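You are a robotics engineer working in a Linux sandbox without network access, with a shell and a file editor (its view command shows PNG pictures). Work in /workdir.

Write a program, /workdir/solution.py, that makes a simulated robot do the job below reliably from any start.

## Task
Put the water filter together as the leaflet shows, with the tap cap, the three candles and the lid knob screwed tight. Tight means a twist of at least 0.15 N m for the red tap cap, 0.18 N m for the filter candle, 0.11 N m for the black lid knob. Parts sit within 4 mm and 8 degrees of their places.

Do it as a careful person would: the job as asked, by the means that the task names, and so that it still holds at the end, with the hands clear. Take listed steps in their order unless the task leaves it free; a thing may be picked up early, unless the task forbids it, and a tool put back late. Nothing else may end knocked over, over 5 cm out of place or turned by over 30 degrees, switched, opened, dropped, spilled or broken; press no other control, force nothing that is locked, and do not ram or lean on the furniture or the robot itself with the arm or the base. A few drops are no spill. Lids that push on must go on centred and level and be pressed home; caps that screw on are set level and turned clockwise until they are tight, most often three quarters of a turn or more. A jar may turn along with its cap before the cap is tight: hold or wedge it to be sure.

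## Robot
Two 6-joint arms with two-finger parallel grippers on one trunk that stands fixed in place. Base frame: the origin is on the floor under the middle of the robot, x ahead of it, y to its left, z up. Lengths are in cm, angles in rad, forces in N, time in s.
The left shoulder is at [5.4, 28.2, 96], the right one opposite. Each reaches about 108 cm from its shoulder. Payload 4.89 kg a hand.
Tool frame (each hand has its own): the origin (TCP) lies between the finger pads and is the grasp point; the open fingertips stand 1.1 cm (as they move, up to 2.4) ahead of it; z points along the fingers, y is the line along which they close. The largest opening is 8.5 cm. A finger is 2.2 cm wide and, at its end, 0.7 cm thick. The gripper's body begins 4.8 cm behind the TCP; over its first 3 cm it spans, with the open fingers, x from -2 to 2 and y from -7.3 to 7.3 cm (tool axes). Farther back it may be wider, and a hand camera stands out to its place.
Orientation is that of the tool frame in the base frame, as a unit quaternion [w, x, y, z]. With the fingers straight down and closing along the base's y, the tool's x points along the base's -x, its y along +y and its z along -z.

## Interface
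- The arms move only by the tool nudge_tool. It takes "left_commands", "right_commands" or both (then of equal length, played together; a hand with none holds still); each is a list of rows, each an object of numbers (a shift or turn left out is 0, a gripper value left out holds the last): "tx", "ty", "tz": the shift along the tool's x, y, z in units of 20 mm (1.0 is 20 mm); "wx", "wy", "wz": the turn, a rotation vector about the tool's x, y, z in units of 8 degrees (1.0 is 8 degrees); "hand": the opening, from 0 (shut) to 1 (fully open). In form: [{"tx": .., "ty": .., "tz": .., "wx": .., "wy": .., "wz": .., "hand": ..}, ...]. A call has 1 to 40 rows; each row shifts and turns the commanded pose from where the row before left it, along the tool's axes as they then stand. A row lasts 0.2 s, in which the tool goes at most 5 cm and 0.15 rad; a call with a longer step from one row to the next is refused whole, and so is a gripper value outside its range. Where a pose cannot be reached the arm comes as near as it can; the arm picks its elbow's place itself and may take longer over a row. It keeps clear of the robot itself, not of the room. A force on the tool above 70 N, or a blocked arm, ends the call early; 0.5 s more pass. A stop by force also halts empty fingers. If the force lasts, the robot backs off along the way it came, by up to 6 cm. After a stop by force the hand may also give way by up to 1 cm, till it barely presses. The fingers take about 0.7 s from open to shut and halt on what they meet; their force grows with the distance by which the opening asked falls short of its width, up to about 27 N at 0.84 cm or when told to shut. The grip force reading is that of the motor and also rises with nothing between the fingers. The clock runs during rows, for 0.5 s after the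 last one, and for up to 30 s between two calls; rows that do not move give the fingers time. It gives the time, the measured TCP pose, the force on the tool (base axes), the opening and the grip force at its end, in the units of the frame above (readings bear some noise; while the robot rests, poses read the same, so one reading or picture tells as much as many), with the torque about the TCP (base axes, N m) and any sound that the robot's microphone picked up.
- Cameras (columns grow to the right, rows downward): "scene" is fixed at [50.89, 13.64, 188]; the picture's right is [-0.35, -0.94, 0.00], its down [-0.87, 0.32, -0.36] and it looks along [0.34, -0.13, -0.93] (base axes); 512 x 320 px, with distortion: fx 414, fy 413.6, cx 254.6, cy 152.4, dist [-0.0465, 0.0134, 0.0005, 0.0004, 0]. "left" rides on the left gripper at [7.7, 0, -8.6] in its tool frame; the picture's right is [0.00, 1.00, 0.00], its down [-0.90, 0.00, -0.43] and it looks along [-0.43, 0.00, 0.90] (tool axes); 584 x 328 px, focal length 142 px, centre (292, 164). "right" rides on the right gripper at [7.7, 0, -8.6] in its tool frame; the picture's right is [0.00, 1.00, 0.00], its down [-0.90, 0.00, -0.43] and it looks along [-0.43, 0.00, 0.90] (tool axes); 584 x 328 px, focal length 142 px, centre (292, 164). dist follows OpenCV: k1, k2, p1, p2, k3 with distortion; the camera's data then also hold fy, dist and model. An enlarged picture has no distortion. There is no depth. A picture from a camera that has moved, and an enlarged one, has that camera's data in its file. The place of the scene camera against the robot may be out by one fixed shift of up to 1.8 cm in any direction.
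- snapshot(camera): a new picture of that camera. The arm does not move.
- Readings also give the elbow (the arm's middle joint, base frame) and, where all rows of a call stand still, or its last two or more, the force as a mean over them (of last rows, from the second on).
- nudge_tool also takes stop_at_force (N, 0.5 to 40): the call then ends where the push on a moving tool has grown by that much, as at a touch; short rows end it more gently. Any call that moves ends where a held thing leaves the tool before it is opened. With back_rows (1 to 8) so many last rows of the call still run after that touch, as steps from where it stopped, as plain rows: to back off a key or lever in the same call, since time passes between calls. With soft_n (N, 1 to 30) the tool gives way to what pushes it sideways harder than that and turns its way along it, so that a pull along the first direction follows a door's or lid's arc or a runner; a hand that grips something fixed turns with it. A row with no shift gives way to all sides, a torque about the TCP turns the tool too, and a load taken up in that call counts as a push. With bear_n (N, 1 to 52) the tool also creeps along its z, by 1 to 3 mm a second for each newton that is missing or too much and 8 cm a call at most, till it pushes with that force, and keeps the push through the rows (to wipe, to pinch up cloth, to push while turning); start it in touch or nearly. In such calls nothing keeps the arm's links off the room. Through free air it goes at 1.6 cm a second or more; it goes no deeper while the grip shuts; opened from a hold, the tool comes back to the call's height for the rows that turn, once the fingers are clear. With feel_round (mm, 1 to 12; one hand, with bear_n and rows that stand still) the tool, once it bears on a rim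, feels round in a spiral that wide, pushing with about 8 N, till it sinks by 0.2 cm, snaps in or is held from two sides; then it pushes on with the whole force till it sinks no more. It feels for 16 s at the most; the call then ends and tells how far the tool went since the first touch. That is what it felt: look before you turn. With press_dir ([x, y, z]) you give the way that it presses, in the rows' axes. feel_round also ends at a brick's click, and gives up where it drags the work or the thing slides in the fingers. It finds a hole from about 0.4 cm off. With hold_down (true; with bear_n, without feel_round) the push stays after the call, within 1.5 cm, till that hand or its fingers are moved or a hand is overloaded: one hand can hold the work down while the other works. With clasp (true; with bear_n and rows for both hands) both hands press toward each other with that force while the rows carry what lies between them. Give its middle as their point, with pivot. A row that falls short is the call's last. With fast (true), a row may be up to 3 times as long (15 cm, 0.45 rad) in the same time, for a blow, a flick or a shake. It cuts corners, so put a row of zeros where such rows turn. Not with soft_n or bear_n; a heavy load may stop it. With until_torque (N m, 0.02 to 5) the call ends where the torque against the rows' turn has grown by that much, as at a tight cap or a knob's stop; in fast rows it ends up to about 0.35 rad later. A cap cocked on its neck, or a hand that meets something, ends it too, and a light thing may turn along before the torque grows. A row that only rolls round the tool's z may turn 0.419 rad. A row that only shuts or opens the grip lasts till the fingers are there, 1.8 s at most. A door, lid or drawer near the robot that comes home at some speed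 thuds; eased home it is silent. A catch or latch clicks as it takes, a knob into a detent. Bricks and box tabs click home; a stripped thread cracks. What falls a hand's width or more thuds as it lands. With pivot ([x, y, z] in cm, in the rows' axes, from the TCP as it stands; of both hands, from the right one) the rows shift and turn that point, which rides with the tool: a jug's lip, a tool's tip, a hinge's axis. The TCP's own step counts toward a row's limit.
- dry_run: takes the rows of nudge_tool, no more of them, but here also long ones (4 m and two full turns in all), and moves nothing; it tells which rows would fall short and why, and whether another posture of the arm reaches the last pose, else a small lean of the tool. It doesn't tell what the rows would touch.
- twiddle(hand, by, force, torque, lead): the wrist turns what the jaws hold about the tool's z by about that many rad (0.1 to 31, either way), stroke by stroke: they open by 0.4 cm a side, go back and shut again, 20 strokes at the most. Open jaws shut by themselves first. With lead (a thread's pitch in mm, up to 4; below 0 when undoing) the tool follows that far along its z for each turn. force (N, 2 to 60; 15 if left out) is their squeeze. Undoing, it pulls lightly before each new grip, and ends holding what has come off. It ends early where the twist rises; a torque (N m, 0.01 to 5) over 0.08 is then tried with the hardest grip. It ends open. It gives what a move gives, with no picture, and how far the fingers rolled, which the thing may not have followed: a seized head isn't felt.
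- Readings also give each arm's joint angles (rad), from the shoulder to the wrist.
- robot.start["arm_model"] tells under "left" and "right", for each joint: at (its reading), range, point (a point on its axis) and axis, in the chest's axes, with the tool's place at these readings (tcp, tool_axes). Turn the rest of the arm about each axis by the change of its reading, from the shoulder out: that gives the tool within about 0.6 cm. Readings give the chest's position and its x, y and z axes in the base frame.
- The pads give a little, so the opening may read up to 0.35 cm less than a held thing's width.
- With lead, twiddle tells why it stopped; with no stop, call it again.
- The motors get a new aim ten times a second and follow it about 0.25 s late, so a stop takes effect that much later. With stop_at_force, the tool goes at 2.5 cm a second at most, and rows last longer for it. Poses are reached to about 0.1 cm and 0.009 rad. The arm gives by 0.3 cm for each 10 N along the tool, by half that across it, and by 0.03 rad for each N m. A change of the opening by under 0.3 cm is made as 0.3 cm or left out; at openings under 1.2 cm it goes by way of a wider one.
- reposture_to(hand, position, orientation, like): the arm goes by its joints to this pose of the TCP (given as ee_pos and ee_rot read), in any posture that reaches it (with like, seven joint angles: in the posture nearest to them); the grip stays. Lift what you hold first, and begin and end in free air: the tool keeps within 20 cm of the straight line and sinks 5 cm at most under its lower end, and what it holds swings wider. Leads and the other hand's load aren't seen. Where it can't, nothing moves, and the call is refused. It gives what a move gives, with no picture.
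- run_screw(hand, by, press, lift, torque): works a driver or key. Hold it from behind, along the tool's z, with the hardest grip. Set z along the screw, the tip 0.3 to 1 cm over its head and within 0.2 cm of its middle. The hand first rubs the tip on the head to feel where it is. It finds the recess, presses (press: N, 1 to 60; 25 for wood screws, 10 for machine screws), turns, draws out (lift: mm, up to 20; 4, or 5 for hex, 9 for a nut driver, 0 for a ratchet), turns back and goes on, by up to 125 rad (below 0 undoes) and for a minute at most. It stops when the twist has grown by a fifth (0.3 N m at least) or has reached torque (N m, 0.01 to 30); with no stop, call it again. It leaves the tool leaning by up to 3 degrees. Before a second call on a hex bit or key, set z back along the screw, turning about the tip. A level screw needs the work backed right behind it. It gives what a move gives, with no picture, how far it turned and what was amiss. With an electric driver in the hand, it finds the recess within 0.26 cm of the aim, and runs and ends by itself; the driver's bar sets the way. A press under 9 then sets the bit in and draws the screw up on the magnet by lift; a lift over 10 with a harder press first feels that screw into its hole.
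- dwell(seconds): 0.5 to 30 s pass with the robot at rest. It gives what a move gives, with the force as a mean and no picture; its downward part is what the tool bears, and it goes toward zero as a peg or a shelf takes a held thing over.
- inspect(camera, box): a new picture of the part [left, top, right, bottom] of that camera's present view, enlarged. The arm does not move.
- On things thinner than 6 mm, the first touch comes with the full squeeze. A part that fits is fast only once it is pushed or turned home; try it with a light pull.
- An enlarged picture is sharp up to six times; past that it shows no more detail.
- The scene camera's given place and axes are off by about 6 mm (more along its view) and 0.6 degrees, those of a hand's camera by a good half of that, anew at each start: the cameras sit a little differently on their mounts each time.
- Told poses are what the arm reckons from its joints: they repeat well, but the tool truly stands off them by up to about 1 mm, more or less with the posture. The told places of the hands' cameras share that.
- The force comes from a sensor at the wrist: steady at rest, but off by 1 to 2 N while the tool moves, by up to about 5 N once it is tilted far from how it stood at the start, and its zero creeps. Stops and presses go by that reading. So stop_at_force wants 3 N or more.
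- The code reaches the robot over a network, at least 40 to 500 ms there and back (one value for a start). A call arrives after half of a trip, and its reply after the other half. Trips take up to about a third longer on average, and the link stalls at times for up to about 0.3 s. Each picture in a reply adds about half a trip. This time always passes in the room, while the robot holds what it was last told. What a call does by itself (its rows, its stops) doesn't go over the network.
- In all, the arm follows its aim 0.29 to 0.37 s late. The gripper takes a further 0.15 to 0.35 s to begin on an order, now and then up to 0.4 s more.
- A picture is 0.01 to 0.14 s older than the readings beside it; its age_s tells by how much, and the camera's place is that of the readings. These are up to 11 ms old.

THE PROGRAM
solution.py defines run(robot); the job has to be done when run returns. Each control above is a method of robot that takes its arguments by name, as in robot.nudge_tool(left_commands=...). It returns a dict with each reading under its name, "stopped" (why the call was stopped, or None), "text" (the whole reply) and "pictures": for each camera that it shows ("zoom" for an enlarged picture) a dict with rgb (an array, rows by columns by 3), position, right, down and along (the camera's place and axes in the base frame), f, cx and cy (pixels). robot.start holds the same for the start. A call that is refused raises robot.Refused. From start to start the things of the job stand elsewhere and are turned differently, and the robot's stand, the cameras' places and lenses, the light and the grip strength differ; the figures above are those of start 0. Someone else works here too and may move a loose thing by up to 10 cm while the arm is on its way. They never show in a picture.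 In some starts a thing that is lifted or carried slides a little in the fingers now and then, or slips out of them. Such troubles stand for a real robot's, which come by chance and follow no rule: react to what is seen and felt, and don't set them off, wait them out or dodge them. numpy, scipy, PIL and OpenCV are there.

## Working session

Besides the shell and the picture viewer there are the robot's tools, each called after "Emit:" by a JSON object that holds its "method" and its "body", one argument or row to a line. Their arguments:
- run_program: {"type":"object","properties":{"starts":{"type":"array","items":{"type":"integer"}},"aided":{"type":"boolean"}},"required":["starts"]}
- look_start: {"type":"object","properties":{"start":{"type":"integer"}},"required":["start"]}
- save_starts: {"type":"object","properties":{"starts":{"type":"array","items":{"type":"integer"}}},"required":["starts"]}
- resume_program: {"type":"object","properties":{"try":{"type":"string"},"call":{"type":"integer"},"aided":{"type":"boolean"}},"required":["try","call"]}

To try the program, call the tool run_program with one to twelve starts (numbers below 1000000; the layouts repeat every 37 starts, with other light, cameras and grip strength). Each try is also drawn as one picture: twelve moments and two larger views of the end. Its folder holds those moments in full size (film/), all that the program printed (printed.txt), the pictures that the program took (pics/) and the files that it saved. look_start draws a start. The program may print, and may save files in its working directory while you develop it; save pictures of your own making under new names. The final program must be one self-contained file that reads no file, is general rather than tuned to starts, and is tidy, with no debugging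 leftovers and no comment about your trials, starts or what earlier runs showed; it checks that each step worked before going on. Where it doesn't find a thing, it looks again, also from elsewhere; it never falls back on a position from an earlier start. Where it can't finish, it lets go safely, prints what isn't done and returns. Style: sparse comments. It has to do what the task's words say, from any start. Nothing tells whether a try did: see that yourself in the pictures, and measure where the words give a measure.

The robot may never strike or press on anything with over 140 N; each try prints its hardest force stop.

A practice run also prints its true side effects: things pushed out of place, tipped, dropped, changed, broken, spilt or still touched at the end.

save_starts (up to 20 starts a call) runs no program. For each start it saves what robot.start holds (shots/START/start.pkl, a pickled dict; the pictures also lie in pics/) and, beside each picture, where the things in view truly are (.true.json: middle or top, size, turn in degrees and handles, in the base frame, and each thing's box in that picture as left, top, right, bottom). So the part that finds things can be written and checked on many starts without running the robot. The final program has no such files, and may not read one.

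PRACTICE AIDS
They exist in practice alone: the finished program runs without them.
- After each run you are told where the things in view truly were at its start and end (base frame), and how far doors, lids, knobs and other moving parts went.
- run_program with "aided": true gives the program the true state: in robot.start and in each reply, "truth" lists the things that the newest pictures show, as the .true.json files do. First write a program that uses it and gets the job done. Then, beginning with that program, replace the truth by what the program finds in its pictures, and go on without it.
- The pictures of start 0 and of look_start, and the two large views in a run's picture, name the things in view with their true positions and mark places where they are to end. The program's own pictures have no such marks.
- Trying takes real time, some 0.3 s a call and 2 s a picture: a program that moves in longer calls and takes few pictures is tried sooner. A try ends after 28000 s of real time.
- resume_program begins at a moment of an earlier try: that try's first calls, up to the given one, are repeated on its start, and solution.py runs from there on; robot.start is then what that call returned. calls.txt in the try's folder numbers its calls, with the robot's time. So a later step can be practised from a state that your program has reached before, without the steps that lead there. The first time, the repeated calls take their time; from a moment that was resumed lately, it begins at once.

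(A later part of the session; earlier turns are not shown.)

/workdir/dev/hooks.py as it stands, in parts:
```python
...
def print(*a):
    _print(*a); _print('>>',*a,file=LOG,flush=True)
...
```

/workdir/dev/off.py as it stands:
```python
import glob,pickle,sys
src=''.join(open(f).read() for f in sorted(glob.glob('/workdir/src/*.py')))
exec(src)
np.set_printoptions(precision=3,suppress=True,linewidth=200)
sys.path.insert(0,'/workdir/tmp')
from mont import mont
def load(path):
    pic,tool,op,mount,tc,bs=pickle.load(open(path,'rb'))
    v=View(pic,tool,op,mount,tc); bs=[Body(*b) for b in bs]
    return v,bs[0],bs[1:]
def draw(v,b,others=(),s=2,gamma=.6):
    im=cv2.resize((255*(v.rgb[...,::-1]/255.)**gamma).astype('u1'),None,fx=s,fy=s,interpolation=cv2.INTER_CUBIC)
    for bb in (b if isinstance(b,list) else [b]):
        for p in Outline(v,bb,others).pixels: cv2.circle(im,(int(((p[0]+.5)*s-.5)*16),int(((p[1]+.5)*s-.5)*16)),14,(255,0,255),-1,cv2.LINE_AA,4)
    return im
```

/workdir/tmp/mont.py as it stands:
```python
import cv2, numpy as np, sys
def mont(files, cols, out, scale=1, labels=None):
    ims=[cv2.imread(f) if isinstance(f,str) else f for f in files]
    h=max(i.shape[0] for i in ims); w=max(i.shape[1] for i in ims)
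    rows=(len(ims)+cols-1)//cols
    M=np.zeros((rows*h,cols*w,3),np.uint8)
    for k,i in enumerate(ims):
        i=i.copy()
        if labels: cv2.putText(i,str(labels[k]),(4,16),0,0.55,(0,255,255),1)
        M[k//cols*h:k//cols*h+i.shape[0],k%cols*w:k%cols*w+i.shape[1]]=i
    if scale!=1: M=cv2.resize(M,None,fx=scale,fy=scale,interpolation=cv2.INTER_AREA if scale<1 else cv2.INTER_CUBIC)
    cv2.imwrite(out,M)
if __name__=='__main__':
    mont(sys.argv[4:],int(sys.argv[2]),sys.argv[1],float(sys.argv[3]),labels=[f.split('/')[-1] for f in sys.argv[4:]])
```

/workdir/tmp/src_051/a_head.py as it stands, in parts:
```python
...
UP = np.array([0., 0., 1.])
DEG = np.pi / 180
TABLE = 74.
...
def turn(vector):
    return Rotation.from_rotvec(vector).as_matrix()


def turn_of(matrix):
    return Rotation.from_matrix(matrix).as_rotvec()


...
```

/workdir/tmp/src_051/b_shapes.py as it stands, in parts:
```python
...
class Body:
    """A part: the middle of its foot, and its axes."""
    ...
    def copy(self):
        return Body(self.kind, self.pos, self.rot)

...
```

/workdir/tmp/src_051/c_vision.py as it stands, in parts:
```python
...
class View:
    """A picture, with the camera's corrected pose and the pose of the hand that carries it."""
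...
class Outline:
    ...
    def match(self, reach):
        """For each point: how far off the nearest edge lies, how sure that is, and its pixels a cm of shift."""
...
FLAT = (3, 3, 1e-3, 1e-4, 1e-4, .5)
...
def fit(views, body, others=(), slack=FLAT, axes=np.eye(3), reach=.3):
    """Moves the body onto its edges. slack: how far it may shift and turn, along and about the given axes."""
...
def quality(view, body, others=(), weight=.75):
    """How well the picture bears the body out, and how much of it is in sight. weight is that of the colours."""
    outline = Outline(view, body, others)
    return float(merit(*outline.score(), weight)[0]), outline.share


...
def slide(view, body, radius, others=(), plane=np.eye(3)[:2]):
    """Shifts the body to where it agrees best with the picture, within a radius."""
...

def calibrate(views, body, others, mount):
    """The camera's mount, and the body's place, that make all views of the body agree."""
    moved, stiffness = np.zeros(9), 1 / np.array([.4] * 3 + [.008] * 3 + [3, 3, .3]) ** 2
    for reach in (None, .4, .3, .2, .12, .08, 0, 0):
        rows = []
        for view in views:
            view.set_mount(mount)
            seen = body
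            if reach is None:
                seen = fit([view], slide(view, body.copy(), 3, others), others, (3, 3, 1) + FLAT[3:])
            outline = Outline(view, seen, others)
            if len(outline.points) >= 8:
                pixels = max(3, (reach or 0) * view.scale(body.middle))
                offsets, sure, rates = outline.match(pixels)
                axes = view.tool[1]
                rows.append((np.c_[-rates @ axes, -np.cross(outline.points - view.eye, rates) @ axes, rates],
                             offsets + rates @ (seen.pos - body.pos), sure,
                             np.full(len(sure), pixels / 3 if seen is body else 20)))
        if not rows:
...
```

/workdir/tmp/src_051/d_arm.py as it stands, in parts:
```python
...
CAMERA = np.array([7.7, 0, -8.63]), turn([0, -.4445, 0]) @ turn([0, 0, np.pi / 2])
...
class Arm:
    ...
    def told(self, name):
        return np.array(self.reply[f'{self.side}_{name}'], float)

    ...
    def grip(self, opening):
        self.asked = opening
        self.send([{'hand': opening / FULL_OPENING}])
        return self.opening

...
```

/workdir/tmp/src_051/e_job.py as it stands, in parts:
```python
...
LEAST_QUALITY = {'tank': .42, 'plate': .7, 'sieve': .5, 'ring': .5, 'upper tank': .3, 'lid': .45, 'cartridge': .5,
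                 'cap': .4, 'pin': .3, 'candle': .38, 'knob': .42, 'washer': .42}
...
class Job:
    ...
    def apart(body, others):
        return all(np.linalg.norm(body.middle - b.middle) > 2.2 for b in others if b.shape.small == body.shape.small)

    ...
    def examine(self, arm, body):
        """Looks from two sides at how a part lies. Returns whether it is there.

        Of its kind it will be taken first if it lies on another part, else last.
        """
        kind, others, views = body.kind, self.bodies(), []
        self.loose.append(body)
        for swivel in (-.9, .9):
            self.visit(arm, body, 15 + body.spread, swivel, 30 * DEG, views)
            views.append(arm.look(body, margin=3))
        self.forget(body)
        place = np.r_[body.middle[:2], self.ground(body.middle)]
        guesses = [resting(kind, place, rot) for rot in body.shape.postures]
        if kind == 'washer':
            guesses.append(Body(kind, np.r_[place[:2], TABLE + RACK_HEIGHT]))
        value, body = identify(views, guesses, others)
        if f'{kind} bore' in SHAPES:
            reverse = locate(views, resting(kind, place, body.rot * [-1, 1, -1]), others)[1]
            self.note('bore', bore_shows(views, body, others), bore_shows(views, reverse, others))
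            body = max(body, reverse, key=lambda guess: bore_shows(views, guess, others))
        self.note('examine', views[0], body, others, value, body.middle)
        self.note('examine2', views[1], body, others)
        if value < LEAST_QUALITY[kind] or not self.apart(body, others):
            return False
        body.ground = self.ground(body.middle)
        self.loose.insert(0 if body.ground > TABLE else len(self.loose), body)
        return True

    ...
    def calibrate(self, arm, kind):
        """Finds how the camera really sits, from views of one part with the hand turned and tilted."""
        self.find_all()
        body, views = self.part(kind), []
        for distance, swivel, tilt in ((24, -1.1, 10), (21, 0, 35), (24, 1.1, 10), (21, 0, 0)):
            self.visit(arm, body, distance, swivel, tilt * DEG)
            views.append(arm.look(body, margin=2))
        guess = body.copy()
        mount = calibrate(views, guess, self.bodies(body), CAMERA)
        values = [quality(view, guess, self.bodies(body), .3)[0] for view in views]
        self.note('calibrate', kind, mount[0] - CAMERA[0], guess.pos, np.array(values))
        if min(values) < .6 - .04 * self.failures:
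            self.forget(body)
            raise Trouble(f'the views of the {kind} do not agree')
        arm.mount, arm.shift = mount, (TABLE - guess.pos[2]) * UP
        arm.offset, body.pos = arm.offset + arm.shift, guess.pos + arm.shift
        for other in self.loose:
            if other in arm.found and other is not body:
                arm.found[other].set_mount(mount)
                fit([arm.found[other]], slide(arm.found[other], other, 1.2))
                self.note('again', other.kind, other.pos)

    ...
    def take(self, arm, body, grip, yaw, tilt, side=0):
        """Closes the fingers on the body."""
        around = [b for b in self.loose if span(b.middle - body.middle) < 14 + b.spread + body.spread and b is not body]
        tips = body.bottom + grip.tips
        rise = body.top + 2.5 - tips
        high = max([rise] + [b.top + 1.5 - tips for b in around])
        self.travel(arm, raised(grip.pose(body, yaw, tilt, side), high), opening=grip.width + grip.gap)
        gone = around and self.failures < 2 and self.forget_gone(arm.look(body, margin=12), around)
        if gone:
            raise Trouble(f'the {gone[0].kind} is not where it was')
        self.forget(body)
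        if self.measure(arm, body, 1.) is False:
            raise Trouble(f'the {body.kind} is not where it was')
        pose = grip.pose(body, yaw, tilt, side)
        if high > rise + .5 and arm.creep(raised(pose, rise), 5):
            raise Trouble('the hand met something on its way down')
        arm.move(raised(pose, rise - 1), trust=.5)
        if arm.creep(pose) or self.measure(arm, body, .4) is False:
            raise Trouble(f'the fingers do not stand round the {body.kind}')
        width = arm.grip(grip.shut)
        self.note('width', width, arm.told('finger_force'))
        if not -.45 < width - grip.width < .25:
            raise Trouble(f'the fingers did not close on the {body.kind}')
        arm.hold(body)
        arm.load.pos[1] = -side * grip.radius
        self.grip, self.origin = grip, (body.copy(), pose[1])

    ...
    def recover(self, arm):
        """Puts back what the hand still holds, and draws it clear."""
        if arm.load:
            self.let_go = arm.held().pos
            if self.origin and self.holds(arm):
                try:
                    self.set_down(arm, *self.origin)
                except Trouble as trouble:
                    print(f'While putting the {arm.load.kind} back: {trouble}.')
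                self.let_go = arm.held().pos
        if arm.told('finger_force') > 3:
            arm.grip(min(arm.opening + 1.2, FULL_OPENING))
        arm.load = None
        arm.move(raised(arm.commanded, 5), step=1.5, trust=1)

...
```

View /workdir/tmp/m.png

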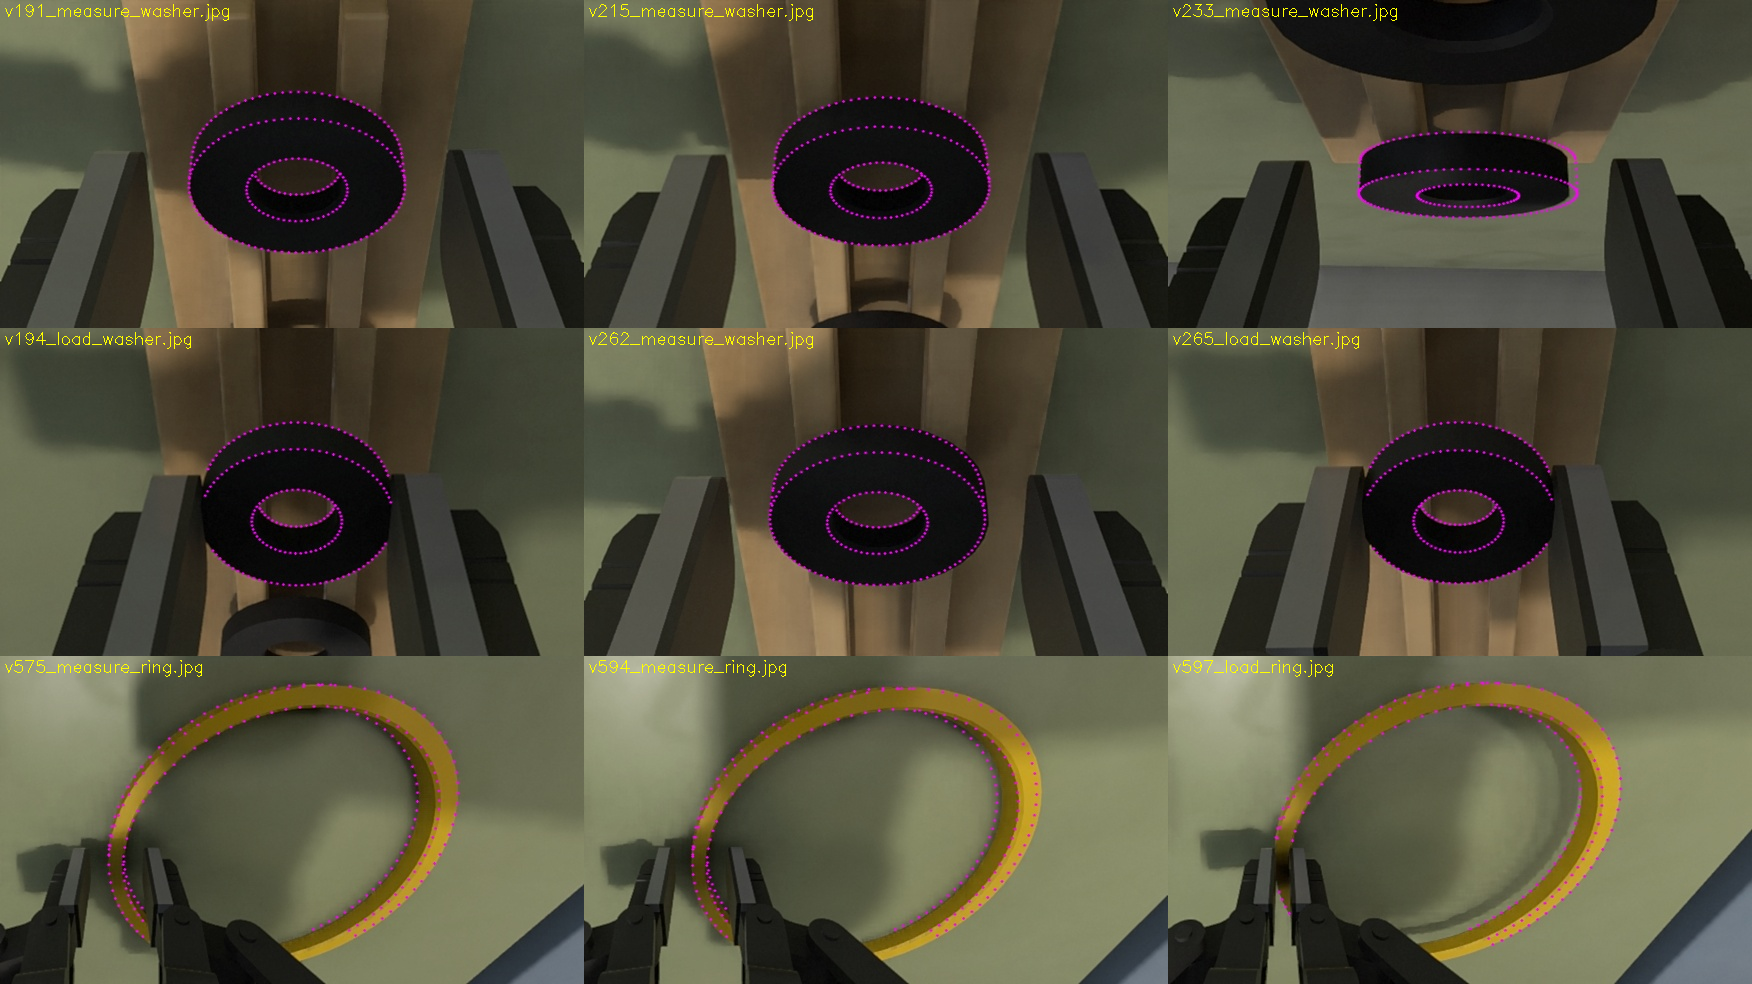

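```bash
cd /workdir && python3 - <<'E'
import glob,re,numpy as np
for kind in ('plate','sieve'):
    R=[]
    for f in glob.glob('runs/0[2345]*/log.txt'):
        for l in open(f):
            m=re.match(r'\d+ calibrate %s \[(.*?)\] \[(.*?)\] \[(.*?)\]'%kind,l)
            if m: R.append((float(m[2].split()[2])-74,min(map(float,m[3].split())),f,m[1]))
    a=np.array([r[:2] for r in R]); print(kind,len(a),'z',np.percentile(a[:,0],[0,2,10,50,90,98,100]).round(2),'q',np.percentile(a[:,1],[0,2,10,50]).round(2))
    for r in R:
        if abs(r[0])>.2 or r[1]<.72: print('  %.2f %.2f %s %s'%r)
E
ls runs/051_start151/pics | head -50 | tr '\n' ' '; sed -n 1,30p runs/051_start151/calls.txt | awk '{printf "%s:%s ",$1,$4}'; head -22 runs/051_start151/log.txt | cut -c1-120
```

```text
plate 115 z [-0.14 -0.1  -0.06 -0.01  0.08  0.12  0.41] q [0.62 0.76 0.78 0.83]
  0.41 0.62 runs/051_start151/log.txt 0.44 0.   0.21
sieve 117 z [-0.24 -0.2  -0.14  0.02  0.13  0.39  0.68] q [0.23 0.42 0.84 0.86]
  -0.24 0.91 runs/045_start53/log.txt -0.07  0.    0.22
  -0.21 0.88 runs/032_start40/log.txt  0.34  0.48 -0.63
  0.20 0.86 runs/041_start37/log.txt -0.32  0.05  0.63
  0.20 0.85 runs/045_start37/log.txt -0.34  0.05  0.62
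  0.22 0.85 runs/035_start37/log.txt -0.32  0.06  0.61
  0.20 0.87 runs/032_start47/log.txt -0.13  0.13  0.39
  0.68 0.25 runs/027_start8/log.txt -0.3   0.13 -0.75
  0.47 0.25 runs/027_start8/log.txt -0.23  0.2  -0.55
  0.52 0.23 runs/027_start8/log.txt -0.28  0.15 -0.57
  -0.23 0.91 runs/051_start154/log.txt -0.18 -0.35  0.09
000_left.json 000_left.png 000_right.json 000_right.png 000_scene.json 000_scene.png 005_zoom.json 005_zoom.png 006_zoom.json 006_zoom.png 007_zoom.json 007_zoom.png 011_zoom.json 011_zoom.png 012_zoom.json 012_zoom.png 013_zoom.json 013_zoom.png 016_zoom.json 016_zoom.png 018_zoom.json 018_zoom.png 021_zoom.json 021_zoom.png 023_zoom.json 023_zoom.png 027_zoom.json 027_zoom.png 030_zoom.json 030_zoom.png 032_zoom.json 032_zoom.png 035_zoom.json 035_zoom.png 037_zoom.json 037_zoom.png 038_zoom.json 038_zoom.png 039_zoom.json 039_zoom.png 042_zoom.json 042_zoom.png 044_zoom.json 044_zoom.png 045_zoom.json 045_zoom.png 050_zoom.json 050_zoom.png 054_zoom.json 054_zoom.png 1:nudge_tool 2:nudge_tool 3:nudge_tool 4:inspect 5:inspect 6:inspect 7:nudge_tool 8:nudge_tool 9:inspect 10:inspect 11:inspect 12:nudge_tool 13:inspect 14:nudge_tool 15:inspect 16:nudge_tool 17:inspect 18:nudge_tool 19:inspect 20:nudge_tool 21:nudge_tool 22:inspect 23:nudge_tool 24:inspect 25:nudge_tool 26:inspect 27:nudge_tool 28:inspect 29:nudge_tool 30:inspect 6 found tank [84.76 -3.76 74.  ] 0.67
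6 found sieve [ 92.02 -22.04  74.  ] 0.94
6 found upper tank [ 83.02 -48.58  74.  ] 0.67
6 found cartridge [ 71.81 -27.24  74.  ] 0.70
6 found candle [ 83.81 -33.9   74.  ] 0.74
6 found candle [ 80.3 -24.5  74. ] 0.66
6 found candle [ 80.19 -16.83  74.  ] 0.65
6 found knob [ 94.33 -35.62  74.  ] 0.69
6 found cap [ 62.91 -10.73  74.  ] 0.81
6 found pin [ 72.51 -15.14  74.  ] 0.72
11 found ring [75.17 39.64 74.  ] 0.97
11 found plate [90.69 18.38 74.  ] 0.96
11 found lid [70.1  17.54 74.  ] 0.78
11 found washer [97.54 32.67 75.3 ] 0.58
11 found washer [104.09  33.66  75.3 ] 0.56
11 found washer [110.65  34.65  75.3 ] 0.54
19 calibrate plate [0.44 0.   0.21] [90.04 18.49 74.41] [0.84 0.62 0.83 0.85]
19 again ring [74.93 39.76 74.  ]
19 again lid [69.96 17.74 74.  ]
19 again washer [97.29 32.84 75.3 ]
19 again washer [103.86  33.84  75.3 ]
19 again washer [110.44  34.84  75.3 ]
```

```bash
cd /workdir && cat > tmp/cal.py <<'E'
exec(open('/workdir/dev/off.py').read())
import json,os
def views_of(run,names,tc):
    out=[]
    for n in names:
        j=json.load(open(f'{run}/pics/{n}.json')); j['rgb']=cv2.imread(f'{run}/pics/{n}.png')[...,::-1].copy()
        rot=Rotation.from_matrix(np.c_[j['right'],j['down'],j['along']]@CAMERA[1].T).as_matrix()
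        out.append(View(j,(np.array(j['position'])-rot@CAMERA[0],rot),8.5,CAMERA,tc))
    return out
if __name__=='__main__':
    run='runs/051_start151'
    v,b,o=load(run+'/v191.pkl'); 
    vs=views_of(run,['016_zoom','018_zoom','021_zoom','023_zoom'],v.table_colour)
    others=[Body('tank',[84.76,-3.76,74]),Body('lid',[70.1,17.54,74])]
    ims=[]
    for w in vs:
        s=fit([w],slide(w,Body('plate',[90.69,18.38,74]),3,others),others,(3,3,1)+FLAT[3:]); print(s.pos,quality(w,s,others,.3)); ims.append(draw(w,s,others,1))
    g=Body('plate',[90.69,18.38,74]); m=calibrate(vs,g,others,CAMERA)
    print(m[0]-CAMERA[0],turn_of(m[1]@CAMERA[1].T),g.pos,[quality(w,g,others,.3) for w in vs])
    mont(ims+[draw(w,g,others,1) for w in vs],4,'tmp/m.png',.85)
E
python3 tmp/cal.py; grep calibrate runs/045_start40/log.txt
```

```text
[90.038 18.194 74.648] (0.8402744955998072, np.float64(1.0))
[91.218 18.211 74.031] (0.6187727834426936, np.float64(1.0))
[90.273 18.673 74.649] (0.8376051430068325, np.float64(1.0))
[90.355 18.376 74.599] (0.8462850057826616, np.float64(1.0))
[ 0.438 -0.003  0.216] [-0.004 -0.005  0.   ] [90.04  18.493 74.406] [(0.8376144115119546, np.float64(1.0)), (0.6191010981165972, np.float64(1.0)), (0.8336758488903419, np.float64(1.0)), (0.8460559260905631, np.float64(1.0))]
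19 calibrate plate [0.06 0.17 0.58] [90.04 18.57 74.03] [0.84 0.82 0.83 0.83]
28 calibrate sieve [ 0.47  0.51 -0.71] [ 91.97 -21.54  73.91] [0.92 0.85 0.92 0.91]
```

View /workdir/tmp/m.png

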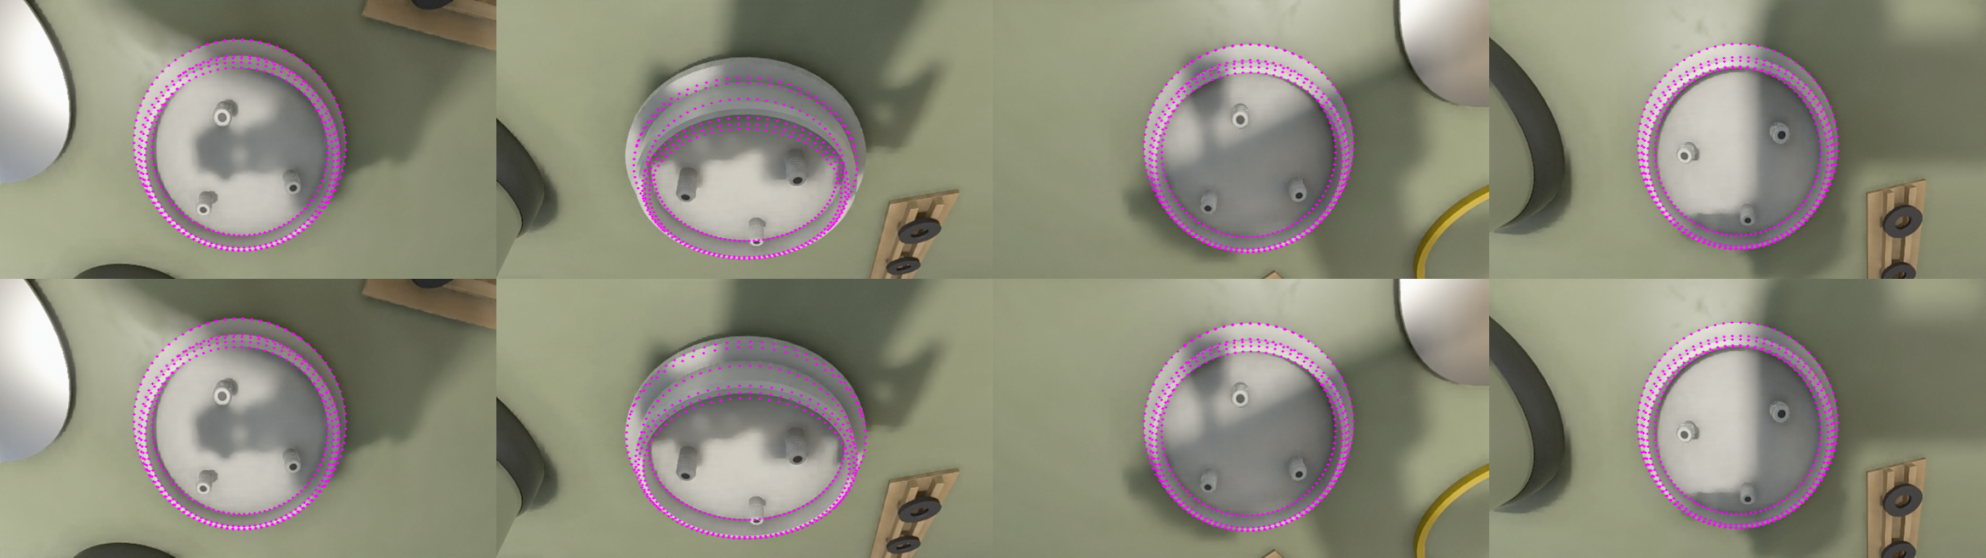

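```bash
cd /workdir && python3 - <<'E'
s=open('src/c_vision.py').read()
a="""            seen = body
            if reach is None:
                seen = fit([view], slide(view, body.copy(), 3, others), others, (3, 3, 1) + FLAT[3:])
"""
assert s.count(a)==1
s=s.replace(a,"""            seen = fit_roughly(view, body, others) if reach is None else body
""")
a="def calibrate(views"
s=s.replace(a,'''def fit_roughly(view, body, others):
    """The body as one picture has it, from a camera whose place may be well off."""
    seeds = [slide(view, Body(body.kind, body.pos + height * UP), 3, others) for height in np.linspace(-1.2, 1.2, 7)]
    guesses = [fit([view], seed, others, (3, 3, 1) + FLAT[3:]) for seed in seeds]
    return max(guesses, key=lambda guess: quality(view, guess, others, .3)[0])


'''+a)
open('src/c_vision.py','w').write(s)
E
cat > tmp/cal2.py <<'E'
__name__='x'
exec(open('/workdir/tmp/cal.py').read())
import re,time
from multiprocessing import Pool
def one(run):
    try:
        log=open(run+'/log.txt').read()
        ins=[int(l.split()[0]) for l in open(run+'/calls.txt') if 'inspect' in l]
        pics=sorted((os.path.basename(p)[:-4] for p in glob.glob(run+'/pics/*_zoom.png')),key=lambda n:int(n.split('_')[0]))
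        found=[Body(m[1],list(map(float,m[2].split()))) for m in re.finditer(r'\d+ found ([a-z ]+?) \[(.*?)\]',log)]
        tc=load(sorted(glob.glob(run+'/v*.pkl'))[0])[0].table_colour
    except Exception as e: return []
    out=[]
    for m in re.finditer(r'(\d+) calibrate (\w+) \[(.*?)\] \[(.*?)\] \[(.*?)\]',log):
        try:
            k=ins.index(int(m[1])); vs=views_of(run,pics[k-3:k+1],tc)
            b=[f for f in found if f.kind==m[2]][0]; o=[f for f in found if f is not b]; g=b.copy()
        except Exception: continue
        t=time.process_time(); mt=calibrate(vs,g,o,CAMERA); t=time.process_time()-t
        out.append((run,m[2],g.pos[2]-74,min(quality(w,g,o,.3)[0] for w in vs),float(m[4].split()[2])-74,min(map(float,m[5].split())),np.abs(mt[0]-CAMERA[0]-np.array(m[3].split(),float)).max(),t))
    return out
R=[]
for run in sorted(glob.glob('runs/04[1-7]_*')+glob.glob('runs/051_*')): R+=one(run)
for kind in ('plate','sieve'):
    a=np.array([r[2:] for r in R if r[1]==kind]); print(kind,len(a)); print(np.percentile(a,[0,5,50,95,100],axis=0))
for r in R:
    if r[6]>.08: print(r)
E
time python3 tmp/cal2.py
```

```text
plate 51
[[-0.131  0.704 -0.13   0.62   0.001  4.321]
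 [-0.084  0.713 -0.085  0.76   0.002  4.415]
 [-0.007  0.823 -0.01   0.83   0.004  4.823]
 [ 0.107  0.857  0.12   0.85   0.006  5.437]
 [ 0.126  0.861  0.41   0.86   0.326  5.506]]
sieve 51
[[-0.24   0.8   -0.24   0.8    0.001  2.45 ]
 [-0.193  0.841 -0.18   0.83   0.002  2.566]
 [ 0.002  0.87   0.02   0.86   0.005  2.945]
 [ 0.144  0.907  0.145  0.91   0.126  3.33 ]
 [ 0.201  0.913  0.2    0.91   0.14   3.466]]
('runs/042_start3', 'sieve', np.float64(-0.14720965165012956), 0.8681052820072193, -0.04000000000000625, 0.85, np.float64(0.12295252908578574), 3.182687231999992)
('runs/042_start7', 'sieve', np.float64(-0.06747359464891645), 0.8698576777154128, 0.06999999999999318, 0.85, np.float64(0.1099375846476095), 3.3071059829999854)
('runs/043_start3', 'sieve', np.float64(-0.14094005135125087), 0.8664388391063771, -0.04000000000000625, 0.84, np.float64(0.13878567165217265), 2.580511505000004)
('runs/043_start7', 'sieve', np.float64(-0.08132280292612393), 0.8769311415388917, 0.060000000000002274, 0.85, np.float64(0.10359682067664663), 3.134809366000013)
('runs/044_start4', 'sieve', np.float64(-0.06488209418569113), 0.9015265716566383, 0.0799999999999983, 0.86, np.float64(0.12917702013568155), 2.960150083000002)
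('runs/051_start148', 'sieve', np.float64(-0.019473593808527312), 0.8503479641347015, 0.09999999999999432, 0.82, np.float64(0.0898195148828028), 2.902939260999972)
('runs/051_start150', 'sieve', np.float64(-0.06410216352547593), 0.8712436244426504, 0.06999999999999318, 0.84, np.float64(0.10614214119522286), 2.629043177999961)
('runs/051_start151', 'plate', np.float64(0.037748622082887096), 0.8128432565789498, 0.4099999999999966, 0.62, np.float64(0.3264214140805466), 4.600116378999985)
('runs/051_start160', 'sieve', np.float64(-0.19267733892182548), 0.8834066860677842, -0.01999999999999602, 0.85, np.float64(0.14036713458671995), 2.9259655110000153)
real	4m54.594s
user	6m32.899s
sys	0m10.668s
```

```bash
cd /workdir && python3 - <<'E'
s=open('src/e_job.py').read()
def rep(a,b):
    global s
    assert s.count(a)==1,a
    s=s.replace(a,b)
rep("((24, -1.1, 10), (21, 0, 35), (24, 1.1, 10), (21, 0, 0))","((24, -1.1, 10), (21, 0, 35 - 3 * self.failures), (24, 1.1, 10), (21, 0, 0))")
rep("""        if min(values) < .6 - .04 * self.failures:
""","""        if min(values) < .68 - .06 * self.failures or abs(guess.pos[2] - TABLE) > .3 + .1 * self.failures:
""")
rep("""        if not -.45 < width - grip.width < .25:
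""","""        if not -.45 < width - grip.width < .25:
            arm.grip(grip.width + grip.gap)
""")
rep("""        if arm.told('finger_force') > 3:
""","""        if arm.load or arm.told('finger_force') > 3:
""")
rep("""        if value < LEAST_QUALITY[kind] or not self.apart(body, others):
""","""        if value < LEAST_QUALITY[kind] or body.bottom < TABLE - .45 or not self.apart(body, others):
""")
open('src/e_job.py','w').write(s)
E
python3 - <<'E'
import glob,re,numpy as np
exec(open('/workdir/dev/off.py').read())
R=[]
for f in glob.glob('/workdir/runs/04[3-5]*/log.txt')+glob.glob('/workdir/runs/051*/log.txt'):
    for l in open(f):
        m=re.match(r'\d+ examine ([a-z ]+?) \[(.*?)\] lean (\S+) (\S+)',l)
        if m and float(m[4])>=LEAST_QUALITY[m[1]]:
            b=Body(m[1],list(map(float,m[2].split())),turn([0,float(m[3])*DEG,0])); R.append((round(b.bottom-74,2),m[1],m[4],m[3],b.pos[:2],f[14:27]))
R.sort(key=lambda r:r[0]); print(len(R))
for r in R[:14]: print(r)
E
```

```text
114
(np.float64(-2.87), 'candle', '0.40', '18.2', array([111.61, -10.09]), '045_start44/l')
(np.float64(-0.63), 'washer', '0.52', '105.7', array([108.48,  -9.28]), '051_start151/')
(np.float64(-0.32), 'ring', '0.94', '1.1', array([74.9 , 38.74]), '051_start151/')
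(np.float64(-0.32), 'ring', '0.93', '1.1', array([74.44, 38.8 ]), '051_start151/')
(np.float64(-0.3), 'ring', '0.94', '1.0', array([74.85, 38.94]), '051_start151/')
(np.float64(-0.26), 'washer', '0.76', '27.5', array([74.9 , 24.18]), '051_start151/')
(np.float64(-0.09), 'knob', '0.70', '89.5', array([ 91.49, -29.11]), '043_start17/l')
(np.float64(-0.06), 'knob', '0.54', '90.4', array([ 92.41, -31.68]), '043_start14/l')
(np.float64(-0.06), 'washer', '0.75', '12.4', array([95.84, 29.16]), '043_start3/lo')
(np.float64(-0.03), 'washer', '0.79', '11.2', array([91.6 , 28.58]), '043_start0/lo')
(np.float64(-0.03), 'washer', '0.72', '12.4', array([95.81, 29.12]), '043_start3/lo')
(np.float64(-0.02), 'washer', '0.81', '11.2', array([91.6 , 28.56]), '043_start0/lo')
(np.float64(-0.02), 'ring', '0.86', '6.1', array([78.71, 16.04]), '043_start16/l')
(np.float64(-0.01), 'washer', '0.80', '11.0', array([91.58, 28.55]), '043_start0/lo')
```

```bash
cd /workdir && cat build.sh && ./build.sh && wc -l solution.py && awk 'length>120' solution.py | head; grep -n "note(" solution.py | head; python3 -m pyflakes solution.py 2>/dev/null | head; python3 -c "import ast;ast.parse(open('solution.py').read())" && echo ok
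```

```text
#!/bin/bash
cd /workdir
if [ -z "$1" ]; then
  cat src/*.py | python3 -c "
import sys,re
s=sys.stdin.read()
s=s.replace('    def note(self, *args):\n        pass\n\n','')
s=re.sub(r'(?m)^ *self\.note\(.*\n','',s)
sys.stdout.write(s.rstrip()+'\n')" > solution.py
else cat src/*.py dev/hooks.py "$@" > solution.py; fi
python3 -m py_compile solution.py
1626 solution.py
ok
```

```bash
cd /workdir && cat src/a_head.py src/b_shapes.py
```

```text
"""Assembles the water filter: pin, tap cap, cartridge, plate, washers, candles, ring, upper tank, sieve, lid, knob.

Every part is a solid of revolution. Its outline is fitted to pictures of the hand cameras, on the table, in the
fingers and in its place. Lengths are in cm, angles in rad.
"""
from functools import cached_property
from itertools import product

import cv2
import numpy as np
from scipy.ndimage import distance_transform_edt, maximum_filter
from scipy.spatial.transform import Rotation

UP = np.array([0., 0., 1.])
DEG = np.pi / 180
TABLE = 74.


class Trouble(Exception):
    """A step has not worked."""


def turn(vector):
    return Rotation.from_rotvec(vector).as_matrix()


def turn_of(matrix):
    return Rotation.from_matrix(matrix).as_rotvec()


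def heading(angle):
    return np.array([np.cos(angle), np.sin(angle), 0.])


def bearing(vector):
    return np.arctan2(vector[1], vector[0])


def wrap(angle, period=2 * np.pi):
    return (angle + period / 2) % period - period / 2


def span(vector):
    return np.hypot(vector[..., 0], vector[..., 1])


def unit(vector):
    return vector / np.linalg.norm(vector)


def swing(a, b):
    """The shortest rotation that takes direction a to direction b."""
    axis = np.cross(a, b)
    size = np.linalg.norm(axis)
    return turn(axis / max(size, 1e-9) * np.arctan2(size, a @ b))


# ---------------------------------------------------------------- the parts

class Shape:
    """A profile of (radius, height, edge, colour) points, running from the bottom round the outside to the top.

    edge weighs how clearly that circle shows; colour is that of the face which ends there.
    """
    CELL = .05

    def __init__(self, *points, glass=False, reversible=False):
        self.profile = np.array([p[:2] for p in points], float)
        self.edges = [p[2] for p in points]
        self.colours = [p[3] if len(p) > 3 else None for p in points]
        self.glass, self.reversible = glass, reversible
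        self.radius, self.height = self.profile.max(0)

    @property
    def small(self):
        return self.radius < 3

    @cached_property
    def postures(self):
        """The ways in which it may come to rest."""
        if not self.small:
            return [np.eye(3)]
        sides = [turn(a * DEG * UP) @ turn([0, np.pi / 2, 0]) for a in range(0, 180 if self.reversible else 360, 20)]
        return [np.eye(3)] + sides + ([] if self.reversible else [turn([0, np.pi, 0])])

    @cached_property
    def distances(self):
        """Distance to the solid and all that lies under it, by height (from -4) and radius."""
        solid = np.zeros((int((self.height + 8) / self.CELL), int((self.radius + 4) / self.CELL)), np.uint8)
        cv2.fillPoly(solid, [np.round((self.profile + [0, 4]) / self.CELL).astype(np.int32)], 1)
        solid = np.maximum.accumulate(solid[::-1], 0)[::-1]
        return (distance_transform_edt(1 - solid) - distance_transform_edt(solid)) * self.CELL

    def hides(self, points, eye):
        """Which points the solid hides from the eye, both in its own frame."""
        rays = eye - points
        length = np.linalg.norm(rays, axis=1)[:, None]
        (r0, z0), (r1, z1) = self.profile[:-1].T, self.profile[1:].T
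        flat = z0 == z1
        slope = (r1 - r0) / np.where(flat, 1, z1 - z0)
        (x, y, z), (dx, dy, dz) = points.T[..., None], (rays / length).T[..., None]
        t = (z0 - z) / np.where(np.abs(dz) < 1e-9, 1e-9, dz)
        r = np.hypot(x + t * dx, y + t * dy)
        hit = flat & (t > .06) & (t < length) & ((r - r0) * (r - r1) < 0)
        r = r0 + slope * (z - z0)
        a, b, c = dx * dx + dy * dy - (slope * dz) ** 2, x * dx + y * dy - r * slope * dz, x * x + y * y - r * r
        root = np.sqrt(np.maximum(b * b - a * c, 0))
        for sign in (-1, 1):
            t = (sign * root - b) / np.where(np.abs(a) < 1e-9, 1e-9, a)
            hit |= ~flat & (root > 0) & (t > .06) & (t < length) & ((z + t * dz - z0) * (z + t * dz - z1) < 0)
        return hit.any(1)


SHAPES = {
    'tank': Shape((0, 0, 0), (7.98, 0, .5), (7.98, 2.5, .5, 'black'), (7.48, 3, .5), (7.48, 12.5, 1), (7.25, 12.5, .5),
                  (7.25, 3.4, .3), (2.7, 3.4, .3), (2.7, 4.5, .5), (2.35, 4.5, .3), (2.35, 3.4, .3),
                  (0, 3.4, 0, 'grey')),
    'tap': Shape((0, 0, 0), (1.1, 0, .7), (1.1, 2.8, .7, 'white'), (1, 2.9, .3), (.77, 2.9, .3, 'white'),
                 (.66, 2.78, 1), (.66, .5, 0), (0, .5, 0)),
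    'pin': Shape((0, 0, 0), (.48, 0, 0), (.6, .12, .7), (.6, 3.28, 1, 'orange'), (.48, 3.4, .4), (0, 3.4, 0, 'orange'),
                 reversible=True),
    'cap': Shape((0, 0, 0), (1.55, 0, .7), (1.55, 2.9, 1, 'red'), (1.4, 3.05, .4), (0, 3.05, 0, 'red')),
    'cartridge': Shape((0, 0, 0), (2.1, 0, 0), (2.25, .15, .7), (2.25, 1.57, .7, 'white'), (2.25, 5.17, .7),
                       (2.25, 6.6, 1, 'white'), (2.1, 6.75, .4), (0, 6.75, 0, 'white'), reversible=True),
    'plate': Shape((0, 0, 0), (6.9, 0, 0), (7.1, .8, 0), (7.9, .8, .7), (7.9, 1.3, 1), (7.08, 1.3, .5, 'white'),
                   (7.08, 2.9, .5), (6.88, 3.1, .3), (6.6, 3.1, 1, 'white'), (6.6, 1.3, .5), (0, 1.3, 0, 'white')),
    'stud': Shape((0, 0, 0), (.58, 0, .3), (.58, 1.85, .3, 'white'), (.45, 2, .3), (.3, 2, 1), (0, 2, 0, 'black')),
    'washer': Shape((.68, .05, .5), (1.6, 0, .7), (1.6, .5, 1, 'black'), (.75, .5, .7, 'black'), (.68, .05, 0),
                    reversible=True),
    'candle': Shape((0, 0, 0), (1.8, 0, .7), (1.8, 1.8, 1, 'blue'), (1.8, 6.2, 0, 'white'), (1.5, 6.9, 1),
                    (0, 7.2, 0, 'white')),
    'ring': Shape((7.16, 0, .5), (7.9, 0, .7), (7.9, .88, 1), (7.2, .88, 1, 'yellow'), (7.16, 0, 0)),
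    'upper tank': Shape((7.2, 0, .5), (7.5, 0, 1), (7.5, 10, 1, 'teal'), (7.2, 10, .5), (7.2, 0, 0), glass=True),
    'sieve': Shape((0, 0, 0), (6.9, 0, .3), (6.9, 1.4, 0), (7.8, 1.4, .5), (7.8, 1.78, 1), (6.63, 1.78, 1, 'blue'),
                   (6.63, .33, 1), (.79, .33, 1), (.79, 1.78, .5, 'blue'), (0, 1.78, 0, 'blue')),
    'lid': Shape((0, 0, 0), (6.5, 0, 0), (6.5, .7, 0), (7.8, .7, .5), (7.8, .94, 1), (6.6, 1.06, 0, 'steel'),
                 (1.3, 1.6, .5, 'steel'), (1.3, 2.8, .5), (.36, 2.8, .3), (.36, 4.2, .3), (0, 4.2, 0)),
    'knob': Shape((0, 0, 0), (1.6, 0, 1), (1.6, 2.2, .5, 'black'), (1.31, 2.5, .3), (0, 2.5, 0, 'black')),
    'cap bore': Shape((1.15, 0, 1)),
    'knob bore': Shape((.42, 0, 1)),
}


class Body:
    """A part: the middle of its foot, and its axes."""

    def __init__(self, kind, pos, rot=None):
        self.kind, self.shape = kind, SHAPES[kind]
        self.pos = np.array(pos, float)
        self.rot = np.eye(3) if rot is None else np.array(rot)
        self.ground = TABLE

    def copy(self):
        return Body(self.kind, self.pos, self.rot)

    @property
    def middle(self):
        return self.pos + self.rot[:, 2] * self.shape.height / 2

    @property
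    def top(self):
        return self.pos[2] + max(self.rot[2, 2], 0) * self.shape.height + span(self.rot[:, 2]) * self.shape.radius

    @property
    def bottom(self):
        return 2 * self.middle[2] - self.top

    @property
    def spread(self):
        """How far it stands out sideways from its middle."""
        return np.hypot(self.shape.radius, span(self.rot[:, 2]) * self.shape.height / 2)

    @property
    def lean(self):
        return np.arccos(np.clip(self.rot[2, 2], -1, 1))

    @property
    def fallen(self):
        return self.shape.small and self.rot[2, 2] < .7

    @property
    def head_down(self):
        return self.rot[2, 2] < -.7

    def local(self, points):
        return (points - self.pos) @ np.linalg.inv(self.rot).T

    def world(self, points):
        return points @ self.rot.T + self.pos

    def distance(self, points):
        table, cell = self.shape.distances, self.shape.CELL
        p = self.local(points)
        if self.fallen:
            return np.maximum(span(p) - self.shape.radius, np.maximum(-p[..., 2], p[..., 2] - self.shape.height))
        rows = np.clip(np.round((p[..., 2] + 4) / cell).astype(int), 0, table.shape[0] - 1)
        return table[rows, np.minimum(np.round(span(p) / cell).astype(int), table.shape[1] - 1)]


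def resting(kind, place, rot):
    """A body that lies on a surface, with its middle over place."""
    body = Body(kind, place, rot)
    body.pos += place - np.r_[body.middle[:2], body.bottom]
    return body


def finger_tip(opening):
    """How far the fingertips stand ahead of the TCP."""
    return np.sqrt(5.67 ** 2 - (opening / 2 - .55) ** 2) - 3.25


def hand_boxes(opening):
    """The gripper as boxes (low corner, high corner) in the tool frame."""
    y, z = opening / 2, finger_tip(opening)
    finger = [((-1.1, y, z - 3.8), (1.1, y + .7, z)), ((-.8, y + .7, z - 4.2), (.8, y + 1.25, z - .55)),
              ((-1.5, y, z - 5.6), (1.5, y + 3.1, z - 3.9)), ((-1.5, 2, -9.8), (1.5, min(7.3, y + 5.2), z - 5.6))]
    mirrored = [((a[0], -b[1], a[2]), (b[0], -a[1], b[2])) for a, b in finger]
    body = [((-2, -4.2, -9), (2, 4.2, -4.8)), ((-5.4, -3.8, -15), (3.8, 3.8, -9)),
            ((-5, -5, -30), (5, 5, -15)), ((6.4, -2.2, -12), (10, 2.2, -8))]
    return np.array(finger + mirrored + body)
```

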